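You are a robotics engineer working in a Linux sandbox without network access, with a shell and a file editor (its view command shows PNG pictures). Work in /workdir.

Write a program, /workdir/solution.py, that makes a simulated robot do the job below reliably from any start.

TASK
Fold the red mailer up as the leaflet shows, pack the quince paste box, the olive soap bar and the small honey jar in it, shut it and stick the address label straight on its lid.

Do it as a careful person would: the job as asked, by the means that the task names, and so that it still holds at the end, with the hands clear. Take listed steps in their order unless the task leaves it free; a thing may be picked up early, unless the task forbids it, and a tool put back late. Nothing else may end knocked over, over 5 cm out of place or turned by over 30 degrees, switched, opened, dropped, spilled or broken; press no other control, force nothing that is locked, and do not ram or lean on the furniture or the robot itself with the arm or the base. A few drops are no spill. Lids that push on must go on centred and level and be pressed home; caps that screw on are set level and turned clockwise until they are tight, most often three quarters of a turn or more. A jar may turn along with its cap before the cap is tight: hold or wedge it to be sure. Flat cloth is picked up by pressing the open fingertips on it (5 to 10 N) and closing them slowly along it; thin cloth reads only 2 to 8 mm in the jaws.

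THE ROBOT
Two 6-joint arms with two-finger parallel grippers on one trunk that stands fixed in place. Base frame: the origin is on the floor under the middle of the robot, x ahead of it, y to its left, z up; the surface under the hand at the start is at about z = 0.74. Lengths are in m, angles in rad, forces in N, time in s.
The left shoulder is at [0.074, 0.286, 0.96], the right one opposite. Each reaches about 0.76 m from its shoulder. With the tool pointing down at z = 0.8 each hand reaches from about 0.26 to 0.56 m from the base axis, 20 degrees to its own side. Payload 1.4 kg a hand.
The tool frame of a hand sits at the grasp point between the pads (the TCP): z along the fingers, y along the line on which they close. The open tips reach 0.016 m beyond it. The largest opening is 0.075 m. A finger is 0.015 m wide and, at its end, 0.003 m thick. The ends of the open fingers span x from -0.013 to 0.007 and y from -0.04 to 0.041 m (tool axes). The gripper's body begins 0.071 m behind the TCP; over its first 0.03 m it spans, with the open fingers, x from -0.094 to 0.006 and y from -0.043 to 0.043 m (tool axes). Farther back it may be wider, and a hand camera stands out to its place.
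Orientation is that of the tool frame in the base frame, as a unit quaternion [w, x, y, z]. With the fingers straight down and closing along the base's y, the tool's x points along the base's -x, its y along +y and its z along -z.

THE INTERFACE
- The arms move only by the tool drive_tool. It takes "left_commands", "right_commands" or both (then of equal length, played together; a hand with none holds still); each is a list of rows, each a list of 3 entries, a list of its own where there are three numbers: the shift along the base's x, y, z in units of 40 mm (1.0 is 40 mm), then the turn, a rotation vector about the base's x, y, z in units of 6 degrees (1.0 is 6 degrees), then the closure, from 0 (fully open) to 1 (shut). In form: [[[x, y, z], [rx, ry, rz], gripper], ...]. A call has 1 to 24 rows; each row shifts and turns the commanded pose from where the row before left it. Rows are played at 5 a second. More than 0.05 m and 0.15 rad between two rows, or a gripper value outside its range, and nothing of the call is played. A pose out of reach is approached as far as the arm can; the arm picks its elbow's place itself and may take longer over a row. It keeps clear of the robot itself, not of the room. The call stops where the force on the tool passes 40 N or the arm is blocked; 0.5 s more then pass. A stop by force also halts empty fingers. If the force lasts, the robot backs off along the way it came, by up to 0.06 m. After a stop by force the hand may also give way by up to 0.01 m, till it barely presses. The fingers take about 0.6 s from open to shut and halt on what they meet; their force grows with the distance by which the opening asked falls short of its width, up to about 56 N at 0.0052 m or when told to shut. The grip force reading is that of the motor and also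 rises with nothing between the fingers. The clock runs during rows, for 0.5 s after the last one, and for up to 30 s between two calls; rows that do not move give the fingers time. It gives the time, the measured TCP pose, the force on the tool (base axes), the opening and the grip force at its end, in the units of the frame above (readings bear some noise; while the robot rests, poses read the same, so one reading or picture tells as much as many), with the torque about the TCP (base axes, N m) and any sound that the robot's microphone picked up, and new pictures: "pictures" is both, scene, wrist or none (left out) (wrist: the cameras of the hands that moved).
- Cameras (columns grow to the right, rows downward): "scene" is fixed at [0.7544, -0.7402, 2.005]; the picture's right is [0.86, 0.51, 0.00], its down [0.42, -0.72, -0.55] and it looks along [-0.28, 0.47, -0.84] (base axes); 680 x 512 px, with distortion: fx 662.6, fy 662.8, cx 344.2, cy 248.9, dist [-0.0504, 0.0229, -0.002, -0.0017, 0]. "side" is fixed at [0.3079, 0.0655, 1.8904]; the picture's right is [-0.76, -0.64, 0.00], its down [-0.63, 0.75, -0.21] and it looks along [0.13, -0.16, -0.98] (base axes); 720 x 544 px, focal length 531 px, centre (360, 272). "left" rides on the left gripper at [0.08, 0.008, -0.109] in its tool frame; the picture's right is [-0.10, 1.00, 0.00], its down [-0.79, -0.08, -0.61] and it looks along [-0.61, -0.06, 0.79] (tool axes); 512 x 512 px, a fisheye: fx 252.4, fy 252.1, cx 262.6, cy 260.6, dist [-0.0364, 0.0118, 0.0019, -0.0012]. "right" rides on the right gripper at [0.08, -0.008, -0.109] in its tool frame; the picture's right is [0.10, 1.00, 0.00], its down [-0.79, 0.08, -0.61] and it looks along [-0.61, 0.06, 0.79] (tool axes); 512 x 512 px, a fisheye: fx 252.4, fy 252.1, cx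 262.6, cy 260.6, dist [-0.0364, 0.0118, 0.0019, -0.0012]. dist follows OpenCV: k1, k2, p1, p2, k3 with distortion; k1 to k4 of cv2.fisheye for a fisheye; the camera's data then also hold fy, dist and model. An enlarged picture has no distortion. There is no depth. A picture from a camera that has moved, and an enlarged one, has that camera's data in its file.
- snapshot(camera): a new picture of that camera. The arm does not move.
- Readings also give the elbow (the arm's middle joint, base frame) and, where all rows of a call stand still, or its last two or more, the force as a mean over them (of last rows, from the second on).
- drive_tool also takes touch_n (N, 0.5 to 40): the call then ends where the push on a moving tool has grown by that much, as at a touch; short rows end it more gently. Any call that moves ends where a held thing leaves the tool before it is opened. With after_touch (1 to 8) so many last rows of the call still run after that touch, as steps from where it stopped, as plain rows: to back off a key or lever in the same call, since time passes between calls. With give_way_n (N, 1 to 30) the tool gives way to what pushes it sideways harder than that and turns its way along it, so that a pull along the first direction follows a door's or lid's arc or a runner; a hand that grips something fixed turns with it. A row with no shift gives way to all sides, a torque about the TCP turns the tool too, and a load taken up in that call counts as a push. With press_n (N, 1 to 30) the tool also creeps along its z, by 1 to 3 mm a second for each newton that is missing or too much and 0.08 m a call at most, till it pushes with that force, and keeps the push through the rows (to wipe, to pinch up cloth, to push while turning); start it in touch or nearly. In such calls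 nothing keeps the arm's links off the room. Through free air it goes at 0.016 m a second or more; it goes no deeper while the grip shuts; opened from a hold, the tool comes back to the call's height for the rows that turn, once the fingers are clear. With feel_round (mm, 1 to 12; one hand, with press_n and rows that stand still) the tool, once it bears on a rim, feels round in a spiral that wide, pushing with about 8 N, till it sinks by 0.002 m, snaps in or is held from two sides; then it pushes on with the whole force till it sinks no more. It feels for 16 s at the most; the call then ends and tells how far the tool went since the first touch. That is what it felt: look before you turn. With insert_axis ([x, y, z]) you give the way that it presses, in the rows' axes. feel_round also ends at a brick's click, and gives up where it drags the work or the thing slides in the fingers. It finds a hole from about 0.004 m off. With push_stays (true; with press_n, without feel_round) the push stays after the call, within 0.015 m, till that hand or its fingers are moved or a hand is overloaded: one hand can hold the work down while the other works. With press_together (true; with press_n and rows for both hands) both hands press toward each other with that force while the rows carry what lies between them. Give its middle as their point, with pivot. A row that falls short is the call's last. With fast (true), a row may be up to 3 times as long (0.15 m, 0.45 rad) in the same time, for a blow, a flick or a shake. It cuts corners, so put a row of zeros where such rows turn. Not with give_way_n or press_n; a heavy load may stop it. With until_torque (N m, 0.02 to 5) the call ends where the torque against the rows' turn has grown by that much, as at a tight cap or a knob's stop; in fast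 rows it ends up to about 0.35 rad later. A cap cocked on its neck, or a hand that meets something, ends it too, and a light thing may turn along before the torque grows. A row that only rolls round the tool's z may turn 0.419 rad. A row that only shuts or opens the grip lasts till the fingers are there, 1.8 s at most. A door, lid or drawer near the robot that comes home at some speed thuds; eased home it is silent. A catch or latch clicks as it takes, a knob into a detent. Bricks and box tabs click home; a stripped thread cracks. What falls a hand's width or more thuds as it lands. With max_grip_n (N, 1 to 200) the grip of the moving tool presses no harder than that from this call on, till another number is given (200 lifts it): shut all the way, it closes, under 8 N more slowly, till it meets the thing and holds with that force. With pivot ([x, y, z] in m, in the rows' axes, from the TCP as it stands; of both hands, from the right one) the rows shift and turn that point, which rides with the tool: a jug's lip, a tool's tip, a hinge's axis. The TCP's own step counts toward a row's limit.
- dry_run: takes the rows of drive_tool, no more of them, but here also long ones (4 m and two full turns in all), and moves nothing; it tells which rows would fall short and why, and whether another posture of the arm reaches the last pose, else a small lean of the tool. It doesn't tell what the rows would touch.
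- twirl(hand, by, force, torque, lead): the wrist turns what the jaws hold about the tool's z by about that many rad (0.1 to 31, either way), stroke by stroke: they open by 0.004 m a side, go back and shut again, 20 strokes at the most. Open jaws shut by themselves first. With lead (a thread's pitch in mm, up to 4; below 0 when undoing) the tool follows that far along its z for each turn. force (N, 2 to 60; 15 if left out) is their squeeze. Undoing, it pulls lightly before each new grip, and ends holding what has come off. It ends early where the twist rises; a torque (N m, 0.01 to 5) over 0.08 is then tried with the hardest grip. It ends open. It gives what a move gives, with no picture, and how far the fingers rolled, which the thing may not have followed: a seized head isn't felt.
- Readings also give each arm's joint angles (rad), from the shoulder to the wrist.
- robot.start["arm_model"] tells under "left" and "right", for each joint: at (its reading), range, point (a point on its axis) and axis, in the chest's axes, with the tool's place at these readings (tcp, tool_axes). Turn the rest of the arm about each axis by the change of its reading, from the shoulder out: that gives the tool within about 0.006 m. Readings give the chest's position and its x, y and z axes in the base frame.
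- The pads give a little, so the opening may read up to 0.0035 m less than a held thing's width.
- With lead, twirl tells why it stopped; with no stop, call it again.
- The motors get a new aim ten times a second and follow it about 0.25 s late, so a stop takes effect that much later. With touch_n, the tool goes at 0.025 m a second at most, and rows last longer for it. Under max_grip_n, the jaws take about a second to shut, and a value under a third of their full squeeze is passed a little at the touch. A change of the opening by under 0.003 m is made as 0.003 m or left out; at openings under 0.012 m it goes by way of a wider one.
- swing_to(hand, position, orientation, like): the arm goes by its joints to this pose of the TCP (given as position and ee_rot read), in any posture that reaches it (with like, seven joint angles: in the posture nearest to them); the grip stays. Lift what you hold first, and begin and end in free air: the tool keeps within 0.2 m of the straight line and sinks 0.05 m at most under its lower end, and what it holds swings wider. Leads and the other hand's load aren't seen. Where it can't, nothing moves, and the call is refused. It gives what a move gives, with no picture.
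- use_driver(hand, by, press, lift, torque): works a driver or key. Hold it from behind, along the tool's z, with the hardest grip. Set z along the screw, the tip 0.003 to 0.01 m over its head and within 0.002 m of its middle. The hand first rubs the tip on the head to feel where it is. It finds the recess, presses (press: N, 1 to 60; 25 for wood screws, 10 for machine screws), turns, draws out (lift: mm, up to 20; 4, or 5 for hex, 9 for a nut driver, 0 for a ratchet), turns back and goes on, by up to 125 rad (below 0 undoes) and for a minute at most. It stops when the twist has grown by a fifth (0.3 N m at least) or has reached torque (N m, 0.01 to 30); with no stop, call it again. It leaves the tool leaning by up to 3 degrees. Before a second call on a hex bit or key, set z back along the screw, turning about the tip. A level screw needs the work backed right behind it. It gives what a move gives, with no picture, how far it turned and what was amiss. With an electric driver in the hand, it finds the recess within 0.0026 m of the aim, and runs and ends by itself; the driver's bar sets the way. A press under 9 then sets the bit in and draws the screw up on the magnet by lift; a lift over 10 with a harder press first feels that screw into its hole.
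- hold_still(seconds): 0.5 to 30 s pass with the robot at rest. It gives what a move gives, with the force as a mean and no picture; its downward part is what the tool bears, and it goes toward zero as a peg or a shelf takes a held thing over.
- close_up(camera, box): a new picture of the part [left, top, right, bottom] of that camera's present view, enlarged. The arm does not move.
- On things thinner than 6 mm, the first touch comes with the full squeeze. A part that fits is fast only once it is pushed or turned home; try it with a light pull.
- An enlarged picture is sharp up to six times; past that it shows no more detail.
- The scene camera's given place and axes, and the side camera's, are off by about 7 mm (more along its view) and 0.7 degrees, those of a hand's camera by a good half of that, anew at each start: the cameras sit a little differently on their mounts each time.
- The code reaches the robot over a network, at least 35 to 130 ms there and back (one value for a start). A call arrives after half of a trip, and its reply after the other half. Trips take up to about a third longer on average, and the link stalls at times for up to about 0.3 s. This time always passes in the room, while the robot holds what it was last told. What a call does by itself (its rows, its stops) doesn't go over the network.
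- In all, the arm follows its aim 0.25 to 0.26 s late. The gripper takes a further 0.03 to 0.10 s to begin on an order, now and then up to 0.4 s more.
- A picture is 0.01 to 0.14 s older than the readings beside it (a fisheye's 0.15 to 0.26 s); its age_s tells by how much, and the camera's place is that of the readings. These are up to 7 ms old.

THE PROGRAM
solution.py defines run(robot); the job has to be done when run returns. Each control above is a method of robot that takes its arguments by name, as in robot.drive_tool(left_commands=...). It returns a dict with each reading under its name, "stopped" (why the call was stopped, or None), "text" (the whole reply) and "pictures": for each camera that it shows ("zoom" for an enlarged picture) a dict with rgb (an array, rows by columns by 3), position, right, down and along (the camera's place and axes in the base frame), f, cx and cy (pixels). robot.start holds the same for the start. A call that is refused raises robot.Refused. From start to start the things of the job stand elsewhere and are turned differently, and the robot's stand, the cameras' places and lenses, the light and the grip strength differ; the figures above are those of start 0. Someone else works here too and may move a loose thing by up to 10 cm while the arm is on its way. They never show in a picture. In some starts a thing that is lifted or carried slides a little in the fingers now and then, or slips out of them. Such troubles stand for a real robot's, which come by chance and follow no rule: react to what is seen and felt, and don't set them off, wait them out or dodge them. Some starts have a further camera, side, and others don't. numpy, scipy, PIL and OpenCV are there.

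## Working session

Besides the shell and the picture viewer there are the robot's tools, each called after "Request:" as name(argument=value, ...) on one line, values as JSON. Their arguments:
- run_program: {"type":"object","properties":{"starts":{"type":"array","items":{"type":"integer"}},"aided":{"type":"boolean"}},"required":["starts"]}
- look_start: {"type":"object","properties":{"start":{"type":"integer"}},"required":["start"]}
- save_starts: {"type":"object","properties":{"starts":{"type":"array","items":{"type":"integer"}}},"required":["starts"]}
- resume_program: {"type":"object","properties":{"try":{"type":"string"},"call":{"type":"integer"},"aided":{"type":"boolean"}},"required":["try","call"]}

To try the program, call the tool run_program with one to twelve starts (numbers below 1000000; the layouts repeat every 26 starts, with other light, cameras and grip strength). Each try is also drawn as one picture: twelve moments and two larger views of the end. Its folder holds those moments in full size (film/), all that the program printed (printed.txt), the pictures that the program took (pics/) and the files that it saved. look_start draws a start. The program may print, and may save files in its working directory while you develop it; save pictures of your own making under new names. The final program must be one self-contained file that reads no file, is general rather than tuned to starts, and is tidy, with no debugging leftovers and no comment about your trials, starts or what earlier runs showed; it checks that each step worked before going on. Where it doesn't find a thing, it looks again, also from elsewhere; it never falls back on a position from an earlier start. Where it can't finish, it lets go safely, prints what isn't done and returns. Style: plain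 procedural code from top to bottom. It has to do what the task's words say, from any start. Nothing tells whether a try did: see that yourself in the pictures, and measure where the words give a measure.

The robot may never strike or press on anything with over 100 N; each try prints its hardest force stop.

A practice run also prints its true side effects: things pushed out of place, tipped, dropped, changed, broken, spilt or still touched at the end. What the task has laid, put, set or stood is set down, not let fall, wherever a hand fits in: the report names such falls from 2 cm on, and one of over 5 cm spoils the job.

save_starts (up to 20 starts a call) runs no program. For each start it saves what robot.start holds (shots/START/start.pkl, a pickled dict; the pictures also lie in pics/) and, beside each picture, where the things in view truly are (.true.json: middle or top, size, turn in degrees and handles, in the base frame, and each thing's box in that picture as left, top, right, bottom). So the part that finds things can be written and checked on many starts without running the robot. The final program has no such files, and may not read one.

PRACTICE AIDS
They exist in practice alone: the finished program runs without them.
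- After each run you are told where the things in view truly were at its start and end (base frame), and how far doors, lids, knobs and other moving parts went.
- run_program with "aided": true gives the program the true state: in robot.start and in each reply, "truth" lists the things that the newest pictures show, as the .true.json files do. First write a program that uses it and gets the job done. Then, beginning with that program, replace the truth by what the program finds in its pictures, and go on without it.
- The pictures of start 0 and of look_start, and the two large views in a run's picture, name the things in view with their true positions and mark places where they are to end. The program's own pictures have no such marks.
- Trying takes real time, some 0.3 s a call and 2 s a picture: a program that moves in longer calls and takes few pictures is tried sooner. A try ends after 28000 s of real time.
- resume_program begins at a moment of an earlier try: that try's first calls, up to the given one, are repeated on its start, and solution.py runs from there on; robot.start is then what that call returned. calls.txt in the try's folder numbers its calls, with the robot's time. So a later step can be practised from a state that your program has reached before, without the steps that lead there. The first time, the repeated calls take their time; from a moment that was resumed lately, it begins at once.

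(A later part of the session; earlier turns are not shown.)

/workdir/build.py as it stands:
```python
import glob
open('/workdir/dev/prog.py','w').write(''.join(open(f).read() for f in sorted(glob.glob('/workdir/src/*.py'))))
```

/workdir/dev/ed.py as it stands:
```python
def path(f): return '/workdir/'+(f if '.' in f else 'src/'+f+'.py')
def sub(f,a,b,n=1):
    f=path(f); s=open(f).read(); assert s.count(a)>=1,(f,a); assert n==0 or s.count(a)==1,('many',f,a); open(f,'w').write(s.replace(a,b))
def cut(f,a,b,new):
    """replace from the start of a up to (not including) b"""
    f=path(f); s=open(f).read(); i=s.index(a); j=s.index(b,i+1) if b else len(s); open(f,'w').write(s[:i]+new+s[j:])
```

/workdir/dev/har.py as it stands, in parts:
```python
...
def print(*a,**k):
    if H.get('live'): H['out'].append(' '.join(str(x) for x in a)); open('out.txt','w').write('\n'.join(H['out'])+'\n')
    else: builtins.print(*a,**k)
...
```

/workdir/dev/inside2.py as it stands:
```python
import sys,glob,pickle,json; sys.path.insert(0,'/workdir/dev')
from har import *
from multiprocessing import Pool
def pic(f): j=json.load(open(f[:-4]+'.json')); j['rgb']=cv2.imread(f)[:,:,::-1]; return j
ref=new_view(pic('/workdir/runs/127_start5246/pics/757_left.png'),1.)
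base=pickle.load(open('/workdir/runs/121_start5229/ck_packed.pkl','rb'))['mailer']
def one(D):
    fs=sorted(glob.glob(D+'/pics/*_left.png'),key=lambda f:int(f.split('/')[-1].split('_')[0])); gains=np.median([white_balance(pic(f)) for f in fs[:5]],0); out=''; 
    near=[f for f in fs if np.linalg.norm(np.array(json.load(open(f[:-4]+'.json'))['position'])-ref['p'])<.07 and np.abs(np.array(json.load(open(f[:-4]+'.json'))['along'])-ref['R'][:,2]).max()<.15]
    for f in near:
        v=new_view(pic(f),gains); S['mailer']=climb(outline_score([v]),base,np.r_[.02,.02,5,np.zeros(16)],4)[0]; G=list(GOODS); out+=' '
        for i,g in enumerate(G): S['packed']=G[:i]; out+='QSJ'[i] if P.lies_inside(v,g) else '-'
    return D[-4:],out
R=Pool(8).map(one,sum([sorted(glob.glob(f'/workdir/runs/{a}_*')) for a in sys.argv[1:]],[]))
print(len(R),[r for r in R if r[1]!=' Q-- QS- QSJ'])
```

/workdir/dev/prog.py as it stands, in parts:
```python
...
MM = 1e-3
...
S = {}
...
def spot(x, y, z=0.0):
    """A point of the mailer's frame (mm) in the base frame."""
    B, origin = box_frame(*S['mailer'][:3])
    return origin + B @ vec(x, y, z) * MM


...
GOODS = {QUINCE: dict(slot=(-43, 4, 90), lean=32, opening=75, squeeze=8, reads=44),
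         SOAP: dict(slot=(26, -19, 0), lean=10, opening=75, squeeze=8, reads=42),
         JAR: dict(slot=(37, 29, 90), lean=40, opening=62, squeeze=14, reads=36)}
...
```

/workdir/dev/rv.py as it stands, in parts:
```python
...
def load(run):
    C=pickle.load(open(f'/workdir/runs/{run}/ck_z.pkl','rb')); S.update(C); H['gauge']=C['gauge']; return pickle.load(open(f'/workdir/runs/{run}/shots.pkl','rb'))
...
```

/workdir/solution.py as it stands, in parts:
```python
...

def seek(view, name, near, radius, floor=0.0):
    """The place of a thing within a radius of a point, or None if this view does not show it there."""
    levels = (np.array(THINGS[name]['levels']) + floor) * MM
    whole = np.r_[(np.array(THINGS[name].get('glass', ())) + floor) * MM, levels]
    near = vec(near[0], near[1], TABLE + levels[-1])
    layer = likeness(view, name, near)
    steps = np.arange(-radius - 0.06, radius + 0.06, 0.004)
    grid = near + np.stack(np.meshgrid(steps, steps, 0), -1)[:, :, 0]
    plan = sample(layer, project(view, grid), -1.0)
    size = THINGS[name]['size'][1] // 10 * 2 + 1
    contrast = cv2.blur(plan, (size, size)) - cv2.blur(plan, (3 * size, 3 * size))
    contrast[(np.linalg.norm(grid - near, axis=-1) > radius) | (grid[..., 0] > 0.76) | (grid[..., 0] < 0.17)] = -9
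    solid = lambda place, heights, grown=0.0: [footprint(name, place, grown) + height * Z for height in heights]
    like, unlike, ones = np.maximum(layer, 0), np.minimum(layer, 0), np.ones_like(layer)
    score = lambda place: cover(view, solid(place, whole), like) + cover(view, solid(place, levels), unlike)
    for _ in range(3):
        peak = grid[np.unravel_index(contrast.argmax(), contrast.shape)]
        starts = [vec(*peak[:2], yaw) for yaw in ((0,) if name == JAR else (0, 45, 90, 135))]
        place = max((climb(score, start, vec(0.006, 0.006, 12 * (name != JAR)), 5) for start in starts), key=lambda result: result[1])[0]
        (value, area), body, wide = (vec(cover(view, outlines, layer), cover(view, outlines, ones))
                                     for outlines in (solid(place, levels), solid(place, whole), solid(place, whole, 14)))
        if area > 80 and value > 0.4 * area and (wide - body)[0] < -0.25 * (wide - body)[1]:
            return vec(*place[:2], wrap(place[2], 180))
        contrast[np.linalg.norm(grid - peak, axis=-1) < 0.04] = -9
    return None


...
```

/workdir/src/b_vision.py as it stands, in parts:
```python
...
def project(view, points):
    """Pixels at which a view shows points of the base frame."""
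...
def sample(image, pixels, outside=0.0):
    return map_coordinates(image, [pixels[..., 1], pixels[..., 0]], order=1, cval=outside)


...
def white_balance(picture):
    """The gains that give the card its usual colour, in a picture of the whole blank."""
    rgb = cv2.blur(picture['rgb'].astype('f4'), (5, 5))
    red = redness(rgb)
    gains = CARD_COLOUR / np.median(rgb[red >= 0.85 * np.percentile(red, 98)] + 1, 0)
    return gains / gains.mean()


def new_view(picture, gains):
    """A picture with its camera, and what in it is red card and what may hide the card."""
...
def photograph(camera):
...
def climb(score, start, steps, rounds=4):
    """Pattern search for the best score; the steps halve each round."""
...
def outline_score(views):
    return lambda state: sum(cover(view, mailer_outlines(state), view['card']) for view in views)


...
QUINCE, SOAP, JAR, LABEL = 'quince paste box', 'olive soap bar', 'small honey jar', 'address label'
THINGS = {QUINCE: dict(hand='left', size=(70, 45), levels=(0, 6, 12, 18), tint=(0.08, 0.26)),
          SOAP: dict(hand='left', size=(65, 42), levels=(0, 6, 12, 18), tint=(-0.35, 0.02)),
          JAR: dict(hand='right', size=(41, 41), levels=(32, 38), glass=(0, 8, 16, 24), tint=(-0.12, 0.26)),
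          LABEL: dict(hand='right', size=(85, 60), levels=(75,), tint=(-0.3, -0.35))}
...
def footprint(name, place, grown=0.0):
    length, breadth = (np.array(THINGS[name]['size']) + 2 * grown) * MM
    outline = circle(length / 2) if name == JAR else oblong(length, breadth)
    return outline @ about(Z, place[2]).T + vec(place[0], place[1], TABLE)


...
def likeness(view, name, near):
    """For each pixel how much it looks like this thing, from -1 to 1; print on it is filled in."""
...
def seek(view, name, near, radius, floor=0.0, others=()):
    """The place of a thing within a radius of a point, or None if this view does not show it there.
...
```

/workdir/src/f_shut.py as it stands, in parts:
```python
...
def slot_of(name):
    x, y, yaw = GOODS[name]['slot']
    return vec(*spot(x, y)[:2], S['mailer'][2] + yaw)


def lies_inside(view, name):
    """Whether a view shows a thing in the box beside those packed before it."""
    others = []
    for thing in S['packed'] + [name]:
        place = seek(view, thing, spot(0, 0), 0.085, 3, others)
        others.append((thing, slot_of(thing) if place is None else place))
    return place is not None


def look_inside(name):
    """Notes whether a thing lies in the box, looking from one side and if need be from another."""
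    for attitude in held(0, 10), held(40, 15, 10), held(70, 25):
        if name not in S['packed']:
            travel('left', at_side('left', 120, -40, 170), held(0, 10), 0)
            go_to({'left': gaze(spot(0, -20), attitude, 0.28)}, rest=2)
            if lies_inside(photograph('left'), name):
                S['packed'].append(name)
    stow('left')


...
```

```bash
cd /workdir; cat src/b_vision.py
```

```text
# ---------------------------------------------------------------- the mailer's shape
# The mailer's frame has x to its right and y toward its lid. Its state is x, y, yaw and the angle of every crease.

def both_sides(half):
    return half + [(-x, y) for x, y in half[::-1]]


def panel_table():
    """For each panel its parent, a point of its crease, the way out from there and its outline (mm, lying flat)."""
    table = {'base': ('base', (0, 0), (0, 1), both_sides([(98.3, -61.5), (98.3, 61.5)])),
             'front': ('base', (0, -61.5), (0, -1), both_sides([(95.3, -124.4), (95.3, -61.5)])),
             'back': ('base', (0, 61.5), (0, 1), both_sides([(95.3, 61.5), (95.3, 124.6)])),
             'lid': ('back', (0, 124.6), (0, 1), both_sides([(87.3, 124.6), (87.3, 244.3)])),
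             'tuck': ('lid', (0, 244.3), (0, 1), both_sides([(82, 244.3), (82, 280), (76.1, 294.1), (62, 300)]))}
    ear = [(95.3, 66), (147.5, 66), (151.5, 70), (151.5, 106.5), (127.6, 119.7), (95.3, 122)]
    wing = [(87.3, 127), (96, 128.8), (116, 142.7), (130, 160.3), (140.3, 177.5), (140.3, 218.2), (87.3, 237)]
    parts = {'front ear': ('front', 95.3, [(x, -y) for x, y in ear]), 'back ear': ('back', 95.3, ear),
             'wing': ('lid', 87.3, wing),
             'outer': ('base', 98.3, [(98.3, -62.4), (161.3, -62.4), (161.3, 62.4), (98.3, 62.4)]),
             'top': ('outer', 161.3, [(161.3, -58.4), (168, -58.4), (168, 58.4), (161.3, 58.4)]),
             'inner': ('top', 168, [(168, -58.4), (228.3, -55), (228.3, 55), (168, 58.4)])}
    for side, sign in OUT.items():
        for name, (parent, crease, outline) in parts.items():
            table[f'{side} {name}'] = (f'{side} {parent}' if parent in parts else parent, (sign * crease, 0), (sign, 0),
                                       [(sign * x, y) for x, y in outline])
    return table


def along_outline(outline, step, inset=0.0):
    """Points along a convex outline, and the outward normal at each."""
    points, normals = [], []
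    for a, b in zip(outline, np.roll(outline, -1, 0)):
        length = np.linalg.norm(b - a)
        normal = cross(unit(b - a), Z)
        for s in np.arange(inset, length - inset, step):
            points.append(a + s * (b - a) / length)
            normals.append(normal * np.sign(normal @ (a - outline.mean(0))))
    return np.array(points).reshape(-1, 3), np.array(normals).reshape(-1, 3)


def within(panel, points):
    """How far flat points lie inside a panel."""
    corners, normals = SIDES[panel]
    return ((corners * normals).sum(1) - points @ normals.T).min(-1)


def edge_table():
    """Points on the panels' edges: their panel, place, outward normal, and whether the card is cut there."""
    parts = [along_outline(outline, 0.006, 0.004) for outline in OUTLINE]
    owner = np.concatenate([[i] * len(part[0]) for i, part in enumerate(parts)])
    points, normals = (np.vstack(column) for column in zip(*parts))
    cut = np.all([within(i, points + 0.0007 * normals) < 0 for i in range(len(NAMES))], 0)
    x, y = np.abs(points[:, 0]) / MM, points[:, 1] / MM
    plain = ~((x > 225) & (np.abs(np.abs(y) - 32.5) < 13)) & ~((x < 13) & (y < -120))
    return owner[plain], points[plain], normals[plain], cut[plain]


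PANELS = panel_table()
NAMES = list(PANELS)
SLOT = {name: 2 + i for i, name in enumerate(NAMES) if i}
CHAINS = [[SLOT[a], SLOT[b]] for a, b in (('back', 'lid'), ('lid', 'tuck'), ('left outer', 'left inner'), ('right outer', 'right inner'))]
PARENT = [NAMES.index(panel[0]) for panel in PANELS.values()]
CREASE = [vec(*panel[1], 1.5) * MM for panel in PANELS.values()]
CREASE_AXIS = [cross(vec(*panel[2], 0), Z) for panel in PANELS.values()]
OUTLINE = [np.array([(x, y, 1.5) for x, y in panel[3]]) * MM for panel in PANELS.values()]
SIDES = [along_outline(outline, 1.0) for outline in OUTLINE]
RIM = [along_outline(outline, 0.03)[0] for outline in OUTLINE]
EDGES = edge_table()


def panel_frames(state):
    R, t = [about(Z, state[2])], [vec(state[0], state[1], TABLE)]
    for i in range(1, len(NAMES)):
        fold = about(CREASE_AXIS[i], state[2 + i])
        t.append(t[PARENT[i]] + R[PARENT[i]] @ (CREASE[i] - fold @ CREASE[i]))
        R.append(R[PARENT[i]] @ fold)
    return np.array(R), np.array(t)


def mailer_outlines(state):
    return [rim @ R.T + t for rim, R, t in zip(RIM, *panel_frames(state))]


# ---------------------------------------------------------------- pictures

CARD_COLOUR = vec(157, 61, 54)


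def project(view, points):
    """Pixels at which a view shows points of the base frame."""
    x, y, z = np.moveaxis((points - view['p']) @ view['R'], -1, 0)
    k = view['dist']
    if view['fisheye']:
        r = np.hypot(x, y) + 1e-12
        t = np.minimum(np.arctan2(r, z), 1.5)
        scale = t * (1 + t ** 2 * (k[0] + t ** 2 * (k[1] + t ** 2 * (k[2] + t ** 2 * k[3])))) / r
        a, b = x * scale, y * scale
    else:
        a, b = x / np.maximum(z, 0.05), y / np.maximum(z, 0.05)
        r2 = np.minimum(a * a + b * b, 1.5)
        scale = 1 + r2 * (k[0] + r2 * (k[1] + r2 * k[4]))
        a, b = (a * scale + 2 * k[2] * a * b + k[3] * (r2 + 2 * a * a),
                b * scale + k[2] * (r2 + 2 * b * b) + 2 * k[3] * a * b)
    return np.stack([view['f'] * a + view['cx'], view['fy'] * b + view['cy']], -1)


def sample(image, pixels, outside=0.0):
    return map_coordinates(image, [pixels[..., 1], pixels[..., 0]], order=1, cval=outside)


def redness(rgb):
    return (rgb[..., 0] - 2 * rgb[..., 1] + rgb[..., 2]) / (rgb.sum(-1) + 30)


def white_balance(picture):
    """The gains that give the card its usual colour, in a picture of the whole blank."""
    rgb = cv2.blur(picture['rgb'].astype('f4'), (5, 5))
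    red = redness(rgb)
    gains = CARD_COLOUR / np.median(rgb[red >= 0.85 * np.percentile(red, 98)] + 1, 0)
    return gains / gains.mean()


def new_view(picture, gains):
    """A picture with its camera, and what in it is red card and what may hide the card."""
    rgb = cv2.GaussianBlur((picture['rgb'] * gains).astype('f4'), (0, 0), 0.6)
    light, red = rgb.mean(-1), redness(rgb)
    grey = np.ptp(rgb, axis=-1) < 0.33 * rgb.max(-1) + 3
    card = np.where(grey, -0.15, np.clip((red - 0.21) / 0.08, -1, 1)).astype('f4')
    return dict(rgb=rgb, red=red, hand=(grey & (light < 100)).astype('f4'), card=card,
                p=np.array(picture['position']), R=nearest_rotation(np.array([picture[k] for k in ('right', 'down', 'along')]).T),
                f=picture['f'], fy=picture.get('fy', picture['f']), cx=picture['cx'], cy=picture['cy'],
                dist=picture.get('dist', np.zeros(5)), fisheye=picture.get('model') == 'fisheye')


def camera_pose(view, errors):
    """Where a hand camera really was, given the errors of its arm and of its mount."""
    p, R = true_chain(S[view['arm']], view['q'], view['way'], errors)[:2]
    return p + R @ (view['mount'][0] + errors[12:15]), R @ turn(errors[15:18]) @ view['mount'][1]


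def photograph(camera):
    if camera in HANDS:
        come_to_rest(camera)
    picture, gains = S['robot'].snapshot(camera=camera)['pictures'][camera], S['gains'].setdefault(camera, [])
    if not S['rounds'] or not gains:
        gains.append(white_balance(picture))
    view = new_view(picture, np.median(gains, 0))
    if camera in HANDS:
        p, R = chain(S[camera], joints(camera))[:2]
        view.update(arm=camera, q=joints(camera), way=S[camera]['way'].copy(), mount=(R.T @ (view['p'] - p), R.T @ view['R']))
        view['p'], view['R'] = camera_pose(view, S[camera]['errors'])
    return view


def cover(view, outlines, layer):
    """Sum of a layer of the picture over what the outlines cover."""
    pixels = np.round(project(view, np.vstack(outlines)) * 16).astype(np.int32)
    mask = np.zeros(layer.shape, np.uint8)
    for polygon in np.split(pixels, np.cumsum([len(outline) for outline in outlines])[:-1]):
        cv2.fillPoly(mask, [polygon], 1, shift=4)
    return cv2.mean(layer, mask)[0] * cv2.countNonZero(mask)


def climb(score, start, steps, rounds=4):
    """Pattern search for the best score; the steps halve each round."""
    best, value = np.array(start, float), score(np.array(start, float))
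    for size in 0.5 ** np.arange(rounds):
        for _ in range(12):
            before = value
            for step in np.diag(steps)[np.nonzero(steps)] * size:
                for trial in best + step, best - step:
                    new = score(trial)
                    if new > value:
                        best, value = trial, new
                        break
            if value == before:
                break
    return best, value


def outline_score(views):
    return lambda state: sum(cover(view, mailer_outlines(state), view['card']) for view in views)


def strikes(eye, points, frames, skip):
    """The least share of the way from the eye to each point at which the line of sight meets a panel."""
    least = np.full(len(points), np.inf)
    for i, (R, t) in enumerate(zip(*frames)):
        start, ray = (eye - t) @ R, (points - eye) @ R
        for level in 0.0003, 0.0027:
            share = (level - start[2]) / (ray[:, 2] + 1e-12)
            met = (within(i, start + share[:, None] * ray) > 0) & (share > 0) & (skip != i)
            least = np.where(met, np.minimum(least, share), least)
    return least


def seen_edges(view, frames):
    """Points where this view has to show red card ending: their panel, place and the way out of the red."""
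    owner, points, normals, cut = EDGES
    R, t = frames[0][owner], frames[1][owner]
    points, normals = np.einsum('nij,nj->ni', R, points) + t, np.einsum('nij,nj->ni', R, normals)
    ray = points - view['p']
    pixel = np.linalg.norm(ray, axis=1, keepdims=True) / view['f']
    ray = ray / (pixel * view['f'])
    facing = -(ray * R[:, :, 2]).sum(1, keepdims=True)
    out = cross(cross(normals, R[:, :, 2]), ray)
    out *= np.sign((out * normals).sum(1, keepdims=True)) / np.linalg.norm(out, axis=1, keepdims=True)
    points = points + 0.0015 * np.where(cut[:, None], np.sign(facing) * R[:, :, 2], out)
    free = np.isinf(strikes(view['p'], points + 2 * pixel * out, frames, owner))
    rim = cut & (-(ray * normals).sum(1) * 0.003 > 1.1 * pixel[:, 0])
    rim &= strikes(view['p'], points + 0.7 * pixel * out, frames, owner) > 0.995
    keep = (free | rim) & (np.abs(facing[:, 0]) > 0.12)
    return owner[keep], points[keep], out[keep]


def find_edges(view, layer, points, out, span):
    """Looks across predicted edges for the drop of a layer: offsets in pixels, their gradients, and what was found."""
    at = project(view, points)
    slopes = np.stack([project(view, points + 1e-4 * axis) - at for axis in np.eye(3)], -1) / 1e-4
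    tangent = np.einsum('nij,nj->ni', slopes, cross(out, points - view['p']))
    normal = tangent[:, ::-1] * (1, -1) / np.linalg.norm(tangent, axis=1, keepdims=True)
    normal *= np.sign(np.einsum('ni,nij,nj->n', normal, slopes, out))[:, None]
    steps = np.arange(-span - 2.5, span + 2.6, 0.5)
    line = at[:, None] + steps[:, None] * normal[:, None]
    level, hidden = sample(layer, line), sample(view['hand'], line, 1.0)
    drop = (level[:, 2:-6] - level[:, 6:-2]) * (level[:, 2:-6] > 0.2)
    merit = np.minimum(drop, 0.25) * np.exp(-0.5 * (steps[4:-4] / span) ** 2) + 0.3 * drop
    i, k = np.arange(len(at)), 1 + merit[:, 1:-1].argmax(1)
    for _ in range(2):
        k = np.clip(k + (drop[i, k + 1] > drop[i, k]) - (drop[i, k - 1] > drop[i, k]).astype(int), 1, drop.shape[1] - 2)
    before, peak, after = drop[i, k - 1], drop[i, k], drop[i, k + 1]
    offset = steps[k + 4] + np.clip(0.25 * (before - after) / np.minimum(before - 2 * peak + after, -1e-6), -0.5, 0.5)
    shown = sample(view['hand'], at[:, None] + vec(-1.5, 2.5)[:, None] * normal[:, None], 1.0).max(1) < 0.5
    return offset, np.einsum('ni,nij->nj', normal, slopes), (peak > 0.05) & (hidden[i, k + 8] < 0.5), shown


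def fit_mailer(views, state, spread, spans=(8, 5, 3, 2, 2), slack=(0.001, 0.005)):
    """Fits the mailer's state, and the cameras' poses within their slack, to the edges of the red card."""
    spread = np.r_[spread, np.tile(np.repeat(slack, 3), len(views))]
    change, size = np.zeros(len(spread)), len(state)
    for span in spans:
        now = state + change[:size]
        frames = R, t = panel_frames(now)
        rows, offsets, found, shown, owners, moved = [], [], [], [], [], []
        for n, view in enumerate(views):
            own = slice(size + 6 * n, size + 6 * n + 6)
            view = {**view, 'p': view['p'] + change[own][:3], 'R': turn(change[own][3:]) @ view['R']}
            owner, points, out = seen_edges(view, frames)
            offset, slope, good, clear = find_edges(view, view['red'], points, out, span)
            J = np.zeros((len(points), len(spread)))
            J[:, :2], J[:, 2] = slope[:, :2], np.radians(cross(points - t[0], slope)[:, 2])
            J[:, own] = -np.hstack([slope, cross(points - view['p'], slope)])
            carrier = owner.copy()
            for i in range(len(NAMES) - 1, 0, -1):
                J[:, 2 + i] = (carrier == i) * np.radians(cross(points - R[i] @ CREASE[i] - t[i], slope) @ R[i] @ CREASE_AXIS[i])
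                carrier[carrier == i] = PARENT[i]
            for store, item in zip((rows, offsets, found, shown, owners, moved), (J, offset, good, clear, owner, view)):
                store.append(item)
        J, offset, found, shown, owner = (np.concatenate(part) for part in (rows, offsets, found, shown, owners))
        J, scale, step = J * spread, max(0.6, span / 4), np.zeros(len(spread))
        for _ in range(5):
            weight = 0.25 * found / (scale ** 2 + (offset - J @ step) ** 2)
            information = J.T @ (J * weight[:, None]) + np.eye(len(spread))
            step = np.linalg.solve(information, J.T @ (weight * offset) - change / (spread + 1e-12))
        change += step * spread
    fits = found & (np.abs(offset - J @ step) < 1.2)
    return dict(state=state + change[:size], views=moved, fitting=int(fits.sum()), share=fits.sum() / max(1, (fits | shown).sum()),
                doubt=np.linalg.inv(information) * np.outer(spread, spread),
                panels={name: (int(fits[owner == i].sum()), int((fits | shown)[owner == i].sum())) for i, name in enumerate(NAMES)})


def search_blank(views):
    """The flat blank's state from its outline, wherever on the table it lies."""
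    score, flat = outline_score(views), np.zeros(len(NAMES) - 1)
    places = [vec(x, y) for x in np.arange(0.26, 0.7, 0.07) for y in np.arange(-0.35, 0.4, 0.07)]
    blot = lambda c: [vec(*c, TABLE) + 0.13 * vec(*heading(a), 0) for a in range(0, 360, 30)]
    middle = max(places, key=lambda c: sum(cover(view, [np.array(blot(c))], view['card']) for view in views))
    steps = np.r_[0.03, 0.03, 8, flat]
    starts = [climb(score, np.r_[middle - 0.055 * heading(yaw + 90), yaw, flat], steps, 1) for yaw in range(0, 360, 20)]
    starts.sort(key=lambda start: -start[1])
    return max((climb(score, start[0], steps / 2) for start in starts[:3]), key=lambda result: result[1])[0]


# ---------------------------------------------------------------- finding the goods and the label
# A thing's place is x, y and the bearing of its long side. A tint is log(red / green) and log(green / blue), less the table's.

QUINCE, SOAP, JAR, LABEL = 'quince paste box', 'olive soap bar', 'small honey jar', 'address label'
THINGS = {QUINCE: dict(hand='left', size=(70, 45), levels=(0, 6, 12, 18), tint=(0.08, 0.26)),
          SOAP: dict(hand='left', size=(65, 42), levels=(0, 6, 12, 18), tint=(-0.35, 0.02)),
          JAR: dict(hand='right', size=(41, 41), levels=(32, 38), glass=(0, 8, 16, 24), tint=(-0.12, 0.26)),
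          LABEL: dict(hand='right', size=(85, 60), levels=(75,), tint=(-0.3, -0.35))}
TINTS = [(0, 0), (0.7, -0.25), (-0.3, -0.35)]


def oblong(length, breadth):
    corners = np.array([(1, 1, 0), (0, 1, 0), (-1, 1, 0), (-1, 0, 0), (-1, -1, 0), (0, -1, 0), (1, -1, 0), (1, 0, 0)])
    return corners * vec(length, breadth, 0) / 2


def circle(radius):
    return np.array([radius * vec(*heading(a), 0) for a in range(0, 360, 20)])


def footprint(name, place, grown=0.0):
    length, breadth = (np.array(THINGS[name]['size']) + 2 * grown) * MM
    outline = circle(length / 2) if name == JAR else oblong(length, breadth)
    return outline @ about(Z, place[2]).T + vec(place[0], place[1], TABLE)


def tints(view, near):
    """Each pixel's tint and brightness, relative to the table's about a point; None if the view shows too little of it."""
    logs = np.log(view['rgb'] + 6)
    tint, light = logs[..., :2] - logs[..., 1:], view['rgb'].mean(-1)
    warmth = np.minimum(view['rgb'][..., 0] - view['rgb'][..., 1], view['rgb'][..., 1] - view['rgb'][..., 2])
    ground = np.stack(np.meshgrid(np.arange(0.28, 0.68, 0.015), np.arange(-0.55, 0.55, 0.015), TABLE), -1).reshape(-1, 3)
    pixels = project(view, ground[np.argsort(np.linalg.norm(ground - near, axis=1))])
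    pixels = pixels[sample(view['card'], pixels) < -0.9][:400]
    if len(pixels) < 20:
        return None
    usual = lambda layer: np.median(sample(layer, pixels))
    return tint - (usual(tint[..., 0]), usual(tint[..., 1])), light / usual(light), warmth / usual(warmth)


def table_edge(view, side):
    """How far to the left (side -1) or right (side 1) the table is seen to go on."""
    layers, edge = tints(view, vec(0.46, -0.42 * side, TABLE)), 0.5
    while layers and edge < 0.7:
        pixels = project(view, np.array([(x, -side * (edge + 0.01), TABLE) for x in np.arange(0.32, 0.6, 0.01)]))
        if (sample(np.linalg.norm(layers[0], axis=-1), pixels, 1.0) < 0.07).mean() < 0.3:
            break
        edge += 0.01
    return edge


def likeness(view, name, near):
    """For each pixel how much it looks like this thing, from -1 to 1; print on it is filled in."""
    layers = tints(view, near)
    if layers is None:
        return -np.ones_like(view['red'])
    tint, light, warmth = layers
    own = THINGS[name]['tint']
    others = np.min([np.linalg.norm(tint - other, axis=-1) for other in TINTS if other != own], 0)
    layer = np.clip((others - np.linalg.norm(tint - own, axis=-1)) / 0.12, -1, 1)
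    if name == LABEL:
        layer = np.minimum(layer, np.clip((light - 1.1) / 0.4, -1, 1))
    if name == QUINCE:
        layer = np.maximum(layer, np.clip((warmth - 1.45) / 0.2, -1, 1))
    size = 2 * int(0.005 * view['f'] / np.linalg.norm(near - view['p'])) + 1
    return cv2.morphologyEx(layer.astype('f4'), cv2.MORPH_CLOSE, cv2.getStructuringElement(cv2.MORPH_ELLIPSE, (size, size)))


def seek(view, name, near, radius, floor=0.0, others=()):
    """The place of a thing within a radius of a point, or None if this view does not show it there.

    others are the names and places of things near by, which must not be taken for it."""
    levels = (np.array(THINGS[name]['levels']) + floor) * MM
    whole = np.r_[(np.array(THINGS[name].get('glass', ())) + floor) * MM, levels]
    near = vec(near[0], near[1], TABLE + levels[-1])
    layer = likeness(view, name, near)
    for other, place in others:
        corners = np.vstack([footprint(other, place, 4) + (level + floor) * MM * Z for level in THINGS[other]['levels']])
        cv2.fillConvexPoly(layer, cv2.convexHull(project(view, corners).astype('i4')), -1)
    steps = np.arange(-radius - 0.06, radius + 0.06, 0.004)
    grid = near + np.stack(np.meshgrid(steps, steps, 0), -1)[:, :, 0]
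    plan = sample(layer, project(view, grid), -1.0)
    size = THINGS[name]['size'][1] // 10 * 2 + 1
    contrast = cv2.blur(plan, (size, size)) - cv2.blur(plan, (3 * size, 3 * size))
    contrast[(np.linalg.norm(grid - near, axis=-1) > radius) | (grid[..., 0] > 0.76) | (grid[..., 0] < 0.17)] = -9
    solid = lambda place, heights, grown=0.0: [footprint(name, place, grown) + height * Z for height in heights]
    like, unlike, ones = np.maximum(layer, 0), np.minimum(layer, 0), np.ones_like(layer)
    score = lambda place: cover(view, solid(place, whole), like) + cover(view, solid(place, levels), unlike)
    for _ in range(3):
        peak = grid[np.unravel_index(contrast.argmax(), contrast.shape)]
        starts = [vec(*peak[:2], yaw) for yaw in ((0,) if name == JAR else (0, 45, 90, 135))]
        place = max((climb(score, start, vec(0.006, 0.006, 12 * (name != JAR)), 5) for start in starts), key=lambda result: result[1])[0]
        (value, area), body, wide = (vec(cover(view, outlines, layer), cover(view, outlines, ones))
                                     for outlines in (solid(place, levels), solid(place, whole), solid(place, whole, 14)))
        if area > 80 and value > 0.4 * area and (wide - body)[0] < -0.25 * (wide - body)[1]:
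            return vec(*place[:2], wrap(place[2], 180))
        contrast[np.linalg.norm(grid - peak, axis=-1) < 0.04] = -9
    return None
```

```bash
cd /workdir; cat src/h_run.py; cat dev/inside.py; cat dev/p5229.py
```

```text
# ---------------------------------------------------------------- the job

def clear_the_table():
    if not S['rounds']:
        calibrate(9)
    for name in THINGS:
        find(name)
        stand_by(THINGS[name]['hand'])
    plan_stages()
    for name in GOODS:
        persist(f'the {name} stays in the way', lambda: not in_the_way(name, S['things'][name]), park, name)
        stow(THINGS[name]['hand'])
    observe()


def raise_walls():
    ready = lambda: angle('back') > 20 or blank_ready(2) and angle('front') >= 10 and angle('tuck') > 8
    persist('the blank does not come to lie ready', ready, prepare_blank, creases=('front', 'tuck'), tries=30)
    persist('the back wall does not stand', lambda: angle('back') > 80, raise_back_wall, creases=('back', 'lid'))
    persist('the front wall does not stand', lambda: angle('front') > 80, raise_front_wall, creases=('front',))


def turn_in_ears():
    persist('the mailer does not turn round', lambda: lies_at('ears'), carry, 'ears')
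    for hand in HANDS:
        persist(f'the {hand} flap does not come off the table', lambda: angle(hand + ' inner') > 7, bend_inner_wall, hand,
                creases=(hand + ' inner',), tries=10)
    for hand in 'right', 'left':
        persist(f'the {hand} ears do not stay in', lambda: ears_in(hand), fold_ears, hand, creases=ears(hand))


def lock_sides():
    for hand, stage in ('left', 'wall'), ('right', 'shut'):
        persist(f'the {hand} wall does not lock', lambda: locked(hand), fold_side, hand,
                creases=(hand + ' outer', hand + ' top', hand + ' inner'))
        persist('the box does not come to its place', lambda: lies_at(stage), carry, stage)


def pack_goods():
    S['stages'] = dict(shut=S['stages']['shut'])
    for name in GOODS:
        persist(f'the {name} is not in the box', lambda: name in S['packed'], pack, name, tries=10)


def shut_box():
    persist('the box does not come to its place', lambda: gape() < 70 or lies_at('shut'), carry, 'shut')
    for hand in HANDS:
        persist(f'the {hand} wing does not stay bent', lambda: angle(hand + ' wing') > 55, crease_wing, hand, creases=(hand + ' wing',))
    persist('the tuck flap does not stay bent', lambda: angle('tuck') > 45, crease_tuck, creases=('tuck', 'lid'))
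    persist('the lid does not shut', lambda: gape() < 5, lower_lid, creases=('tuck', 'lid', 'left wing', 'right wing'), tries=12)


def stick_label():
    persist('the label is not on the lid', lambda: S['stuck'] is not None, put_label_on, tries=7)
    if abs(S['stuck'][2]) > 8:
        raise Trouble('the label is not straight')


def carry_out(stage):
    """Does a stage of the job; held up between two steps, it takes the hands away and goes on."""
    for _ in range(3):
        try:
            return stage()
        except Balked:
            back_off()
    raise Trouble('the arms are held up again and again')


def give_up():
    """Leaves nothing in the hands, and the hands clear of the work."""
    try:
        if S['carried'] == LABEL:
            point = S['taken'][0]
            go_to({'right': {**point, 'p': point['p'] + 0.08 * Z}})
            follow({'right': [point, way_point(grip=closure(20))]}, speed=0.05, rest=3)
            S['carried'] = None
        back_off()
    except (Trouble, Balked, S['robot'].Refused):
        print('The hands could not be taken away.')


def run(robot):
    begin(robot)
    to_do = {clear_the_table: 'making room', raise_walls: 'the front and back walls', turn_in_ears: 'the ears',
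             lock_sides: 'the side walls', pack_goods: 'packing', shut_box: 'shutting the lid', stick_label: 'the label'}
    try:
        for stage in list(to_do):
            carry_out(stage)
            del to_do[stage]
    except (Trouble, robot.Refused) as trouble:
        give_up()
        print(f'Stopped, as {trouble}. Not done: {", ".join(to_do.values())}.')
        return
    print('The mailer is folded, packed, shut and labelled.')
import sys,glob,pickle; sys.path.insert(0,'/workdir/dev')
from har import *
from multiprocessing import Pool
def one(d):
    out=[]
    try: shots=pickle.load(open(d+'/shots.pkl','rb'))
    except Exception: return out
    for s in shots:
        if s['tag'].startswith('look_inside') and not np.isnan(s['true'][0]):
            v=load_view(s); S['mailer']=s['belief']; G=list(GOODS)
            there=[g for g in G if g in s['truth'] and np.linalg.norm(np.array(s['truth'][g]['centre'][:2])-s['true'][:2])<.09]
            for i,g in enumerate(G):
                if all(o in there for o in G[:i]):
                    S['packed']=G[:i]; out.append((g[:6],g in there,seek(v,g,spot(0,0),.085,3) is not None,P.lies_inside(v,g),d.split('/')[-1],s['n']))
    return out
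R=sum(Pool(8).map(one,[d for d in sorted(glob.glob('/workdir/runs/1[012][0-9]_*'))]),[])
from collections import Counter
print('(thing, there, old, new)',sorted(Counter(r[:4] for r in R).items())); print([r for r in R if r[1]!=r[3]])
from har import *
def again(bias=0,dx=0):
    def go():
        r=S['robot']
        for h in HANDS: take_up_pose(h)
        r.snapshot(camera='scene'); t=to_belief(true_state()); S['mailer'][:3]=t[:3]; S['mailer'][SLOT['tuck']]=60; S['mailer'][SLOT['lid']]=38
        for k in 'left wing','right wing': S['mailer'][SLOT[k]]=87
        stow(*HANDS); observe({'lid': 38, 'left wing': 87, 'right wing': 87}); print(angle_text(S['mailer']))
        S['mailer'][SLOT['lid']]+=bias; S['mailer'][0]+=dx
        P.shut_box(); builtins.print(true_text())
    return go
```

```bash
cd /workdir; cat > dev/inside3.py <<'E'
import sys,glob,pickle,json; sys.path.insert(0,'/workdir/dev')
from har import *
def pic(f): j=json.load(open(f[:-4]+'.json')); j['rgb']=cv2.imread(f)[:,:,::-1]; return j
ref=new_view(pic('/workdir/runs/127_start5246/pics/757_left.png'),1.)
base=pickle.load(open('/workdir/runs/121_start5229/ck_packed.pkl','rb'))['mailer']
tiles=[]
for D in sys.argv[1:]:
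    D='/workdir/runs/'+D
    fs=sorted(glob.glob(D+'/pics/*_left.png'),key=lambda f:int(f.split('/')[-1].split('_')[0])); gains=np.median([white_balance(pic(f)) for f in fs[:5]],0)
    near=[f for f in fs if np.linalg.norm(np.array(json.load(open(f[:-4]+'.json'))['position'])-ref['p'])<.07 and np.abs(np.array(json.load(open(f[:-4]+'.json'))['along'])-ref['R'][:,2]).max()<.15]
    f=near[-1]; v=new_view(pic(f),gains); S['mailer']=climb(outline_score([v]),base,np.r_[.02,.02,5,np.zeros(16)],4)[0]
    others=[]; img=np.ascontiguousarray(pic(f)['rgb'][:,:,::-1]).copy()
    for g in GOODS:
        place=seek(v,g,spot(0,0),.085,3,others); print(D[-4:],g,place, slot_of(g))
        others.append((g,slot_of(g) if place is None else place))
        corners=np.vstack([footprint(g,others[-1][1],4)+(l+3)*MM*Z for l in THINGS[g]['levels']])
        cv2.polylines(img,[cv2.convexHull(project(v,corners).astype('i4'))],True,(255,255,0),1)
    L=likeness(v,JAR,spot(0,0,40)); c=project(v,spot(0,0,10)).astype(int)
    cr=lambda a: cv2.resize(a[c[1]-110:c[1]+110,c[0]-110:c[0]+110],None,fx=2,fy=2)
    tiles.append(np.hstack([cr(img),cr(np.dstack([((L+1)*127).astype('u1')]*3))]))
cv2.imwrite('/tmp/m.png',np.vstack(tiles))
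E
python3 dev/inside3.py 114_start5211 127_start5249 127_start5246
```

```text
5211 quince paste box [0.4 0.1 1.5] [  0.4   0.1 360. ]
5211 olive soap bar [ 0.4 -0.  87. ] [  0.4   0.  270. ]
5211 small honey jar None [  0.4  -0.  360. ]
5249 quince paste box [  0.5  -0.1 -70.5] [  0.4   0.1 354.3]
5249 olive soap bar [ 0.4 -0.  77.2] [  0.4  -0.  264.3]
5249 small honey jar None [  0.4  -0.  354.3]
5246 quince paste box [0.4 0.1 1.5] [  0.4   0.1 358.7]
5246 olive soap bar [ 0.4  0.  88.5] [  0.4   0.  268.7]
5246 small honey jar None [  0.4   0.  358.7]
```

View /tmp/m.png

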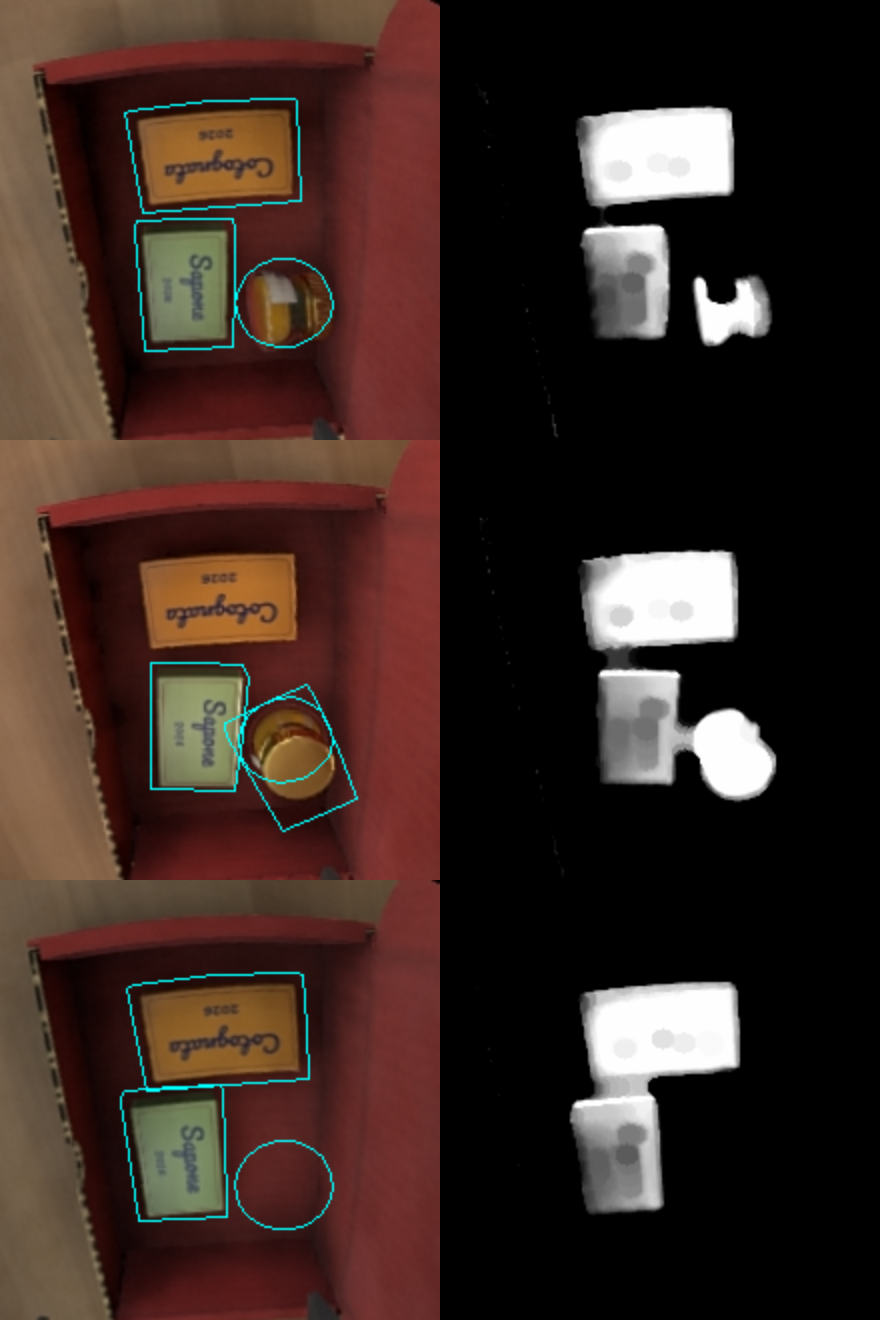

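```bash
cd /workdir; cat dev/ed.py; python3 - <<'E'
import sys; sys.path.insert(0,'dev')
from ed import *
cut('f_shut','def lies_inside','def look_inside','''def share_inside(view, name):
    """How much of a thing a view shows in the box, beside those packed before it."""
    layer = likeness(view, name, spot(0, 0, 20))
    for other in S['packed']:
        places = [seek(view, other, slot_of(other), radius, 3) for radius in (0.04, 0.12)] + [slot_of(other)]
        outline = footprint(other, next(place for place in places if place is not None), 5)
        cv2.fillConvexPoly(layer, cv2.convexHull(project(view, np.vstack([outline, outline + 0.021 * Z])).astype('i4')), -1)
    grid = np.array([[spot(x, y, 20) for x in range(-90, 91, 2)] for y in range(-60, 61, 2)])
    plan = (sample(layer, project(view, grid), -1.0) > 0.2).astype('u1')
    return cv2.morphologyEx(plan, cv2.MORPH_OPEN, np.ones((4, 4), 'u1')).sum() * 2 ** 2 / np.prod(THINGS[name]['size'])


''')
sub('f_shut',"if lies_inside(photograph('left'), name):","if share_inside(photograph('left'), name) > 0.25:")
sub('b_vision','''def seek(view, name, near, radius, floor=0.0, others=()):
    """The place of a thing within a radius of a point, or None if this view does not show it there.

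    others are the names and places of things near by, which must not be taken for it."""
''','''def seek(view, name, near, radius, floor=0.0):
    """The place of a thing within a radius of a point, or None if this view does not show it there."""
''')
sub('b_vision','''    for other, place in others:
        corners = np.vstack([footprint(other, place, 4) + (level + floor) * MM * Z for level in THINGS[other]['levels']])
        cv2.fillConvexPoly(layer, cv2.convexHull(project(view, corners).astype('i4')), -1)
''','')
E
python3 build.py
sed -i 's/out.append((g\[:6\],g in there,.*$/out.append((g[:6],g in there,round(float(P.share_inside(v,g)),2),d.split("\/")[-1],s["n"]))/' dev/inside.py
python3 - <<'E'
s=open('/workdir/dev/inside.py').read()
s=s[:s.index("from collections")]+'''for g in 'quince','olive ','small ':
    for t in False,True:
        v=sorted((r[2],r[3],r[4]) for r in R if r[0]==g and r[1]==t); print(g,t,len(v),v[:3],v[-3:])
'''
open('/workdir/dev/inside.py','w').write(s)
s=open('/workdir/dev/inside2.py').read()
s=s.replace("out+='QSJ'[i] if P.lies_inside(v,g) else '-'","a=P.share_inside(v,g); out+='QSJ'[i] if a>.25 else '-'; A.append((i,round(float(a),2),D[-4:]))").replace("out=''; ","out=''; A=[]").replace("return D[-4:],out","return D[-4:],out,A").replace("[r for r in R if r[1]!=' Q-- QS- QSJ'])","[r[:2] for r in R if r[1]!=' Q-- QS- QSJ'])\nfor i in range(3):\n    v=sorted(a[1:] for r in R for a in r[2] if a[0]==i); print(i,[a for a in v if a[0]<=.25][-3:],[a for a in v if a[0]>.25][:4])")
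open('/workdir/dev/inside2.py','w').write(s)
E
python3 dev/inside.py; python3 dev/inside2.py 114 119 120 127
```

```text
def path(f): return '/workdir/'+(f if '.' in f else 'src/'+f+'.py')
def sub(f,a,b,n=1):
    f=path(f); s=open(f).read(); assert s.count(a)>=1,(f,a); assert n==0 or s.count(a)==1,('many',f,a); open(f,'w').write(s.replace(a,b))
def cut(f,a,b,new):
    """replace from the start of a up to (not including) b"""
    f=path(f); s=open(f).read(); i=s.index(a); j=s.index(b,i+1) if b else len(s); open(f,'w').write(s[:i]+new+s[j:])
quince False 3 [(0.0, '113_start37', 825), (0.0, '113_start37', 829), (0.0, '113_start37', 833)] [(0.0, '113_start37', 825), (0.0, '113_start37', 829), (0.0, '113_start37', 833)]
quince True 86 [(1.04, '109_start48', 601), (1.05, '109_start49', 629), (1.05, '113_start27', 604)] [(1.8, '109_start46', 665), (1.81, '113_start39', 764), (1.82, '109_start47', 719)]
olive  False 29 [(0.0, '102_start20', 526), (0.0, '102_start2009', 562), (0.0, '102_start22', 522)] [(0.0, '113_start42', 712), (0.0, '121_start5228', 736), (0.0, '121_start5229', 622)]
olive  True 57 [(0.95, '102_start20', 582), (0.95, '102_start20', 611), (0.95, '121_start5228', 772)] [(1.02, '113_start42', 781), (1.03, '109_start47', 719), (1.05, '102_start3016', 594)]
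small  False 29 [(0.0, '102_start20', 582), (0.0, '102_start2009', 592), (0.0, '102_start22', 574)] [(0.0, '113_start42', 747), (0.0, '121_start5228', 772), (0.0, '121_start5229', 657)]
small  True 28 [(0.83, '109_start34', 793), (0.84, '109_start50', 749), (0.85, '121_start5229', 716)] [(1.09, '109_start46', 665), (1.09, '113_start39', 764), (1.11, '109_start47', 719)]
48 [('5202', ' --- Q-- QS- QSJ'), ('5206', ''), ('5212', ' --- Q-- QS- QSJ'), ('5228', ''), ('5246', ' Q-- QS- QS-')]
0 [(0.0, '5202'), (0.0, '5212')] [(0.99, '5221'), (1.01, '5215'), (1.01, '5216'), (1.02, '5200')]
1 [(0.0, '5254'), (0.0, '5255'), (0.0, '5270')] [(0.9, '5221'), (0.91, '5221'), (0.93, '5213'), (0.94, '5215')]
2 [(0.0, '5255'), (0.0, '5270'), (0.0, '5270')] [(0.51, '5211'), (0.77, '5225'), (0.78, '5218'), (0.82, '5224')]
```

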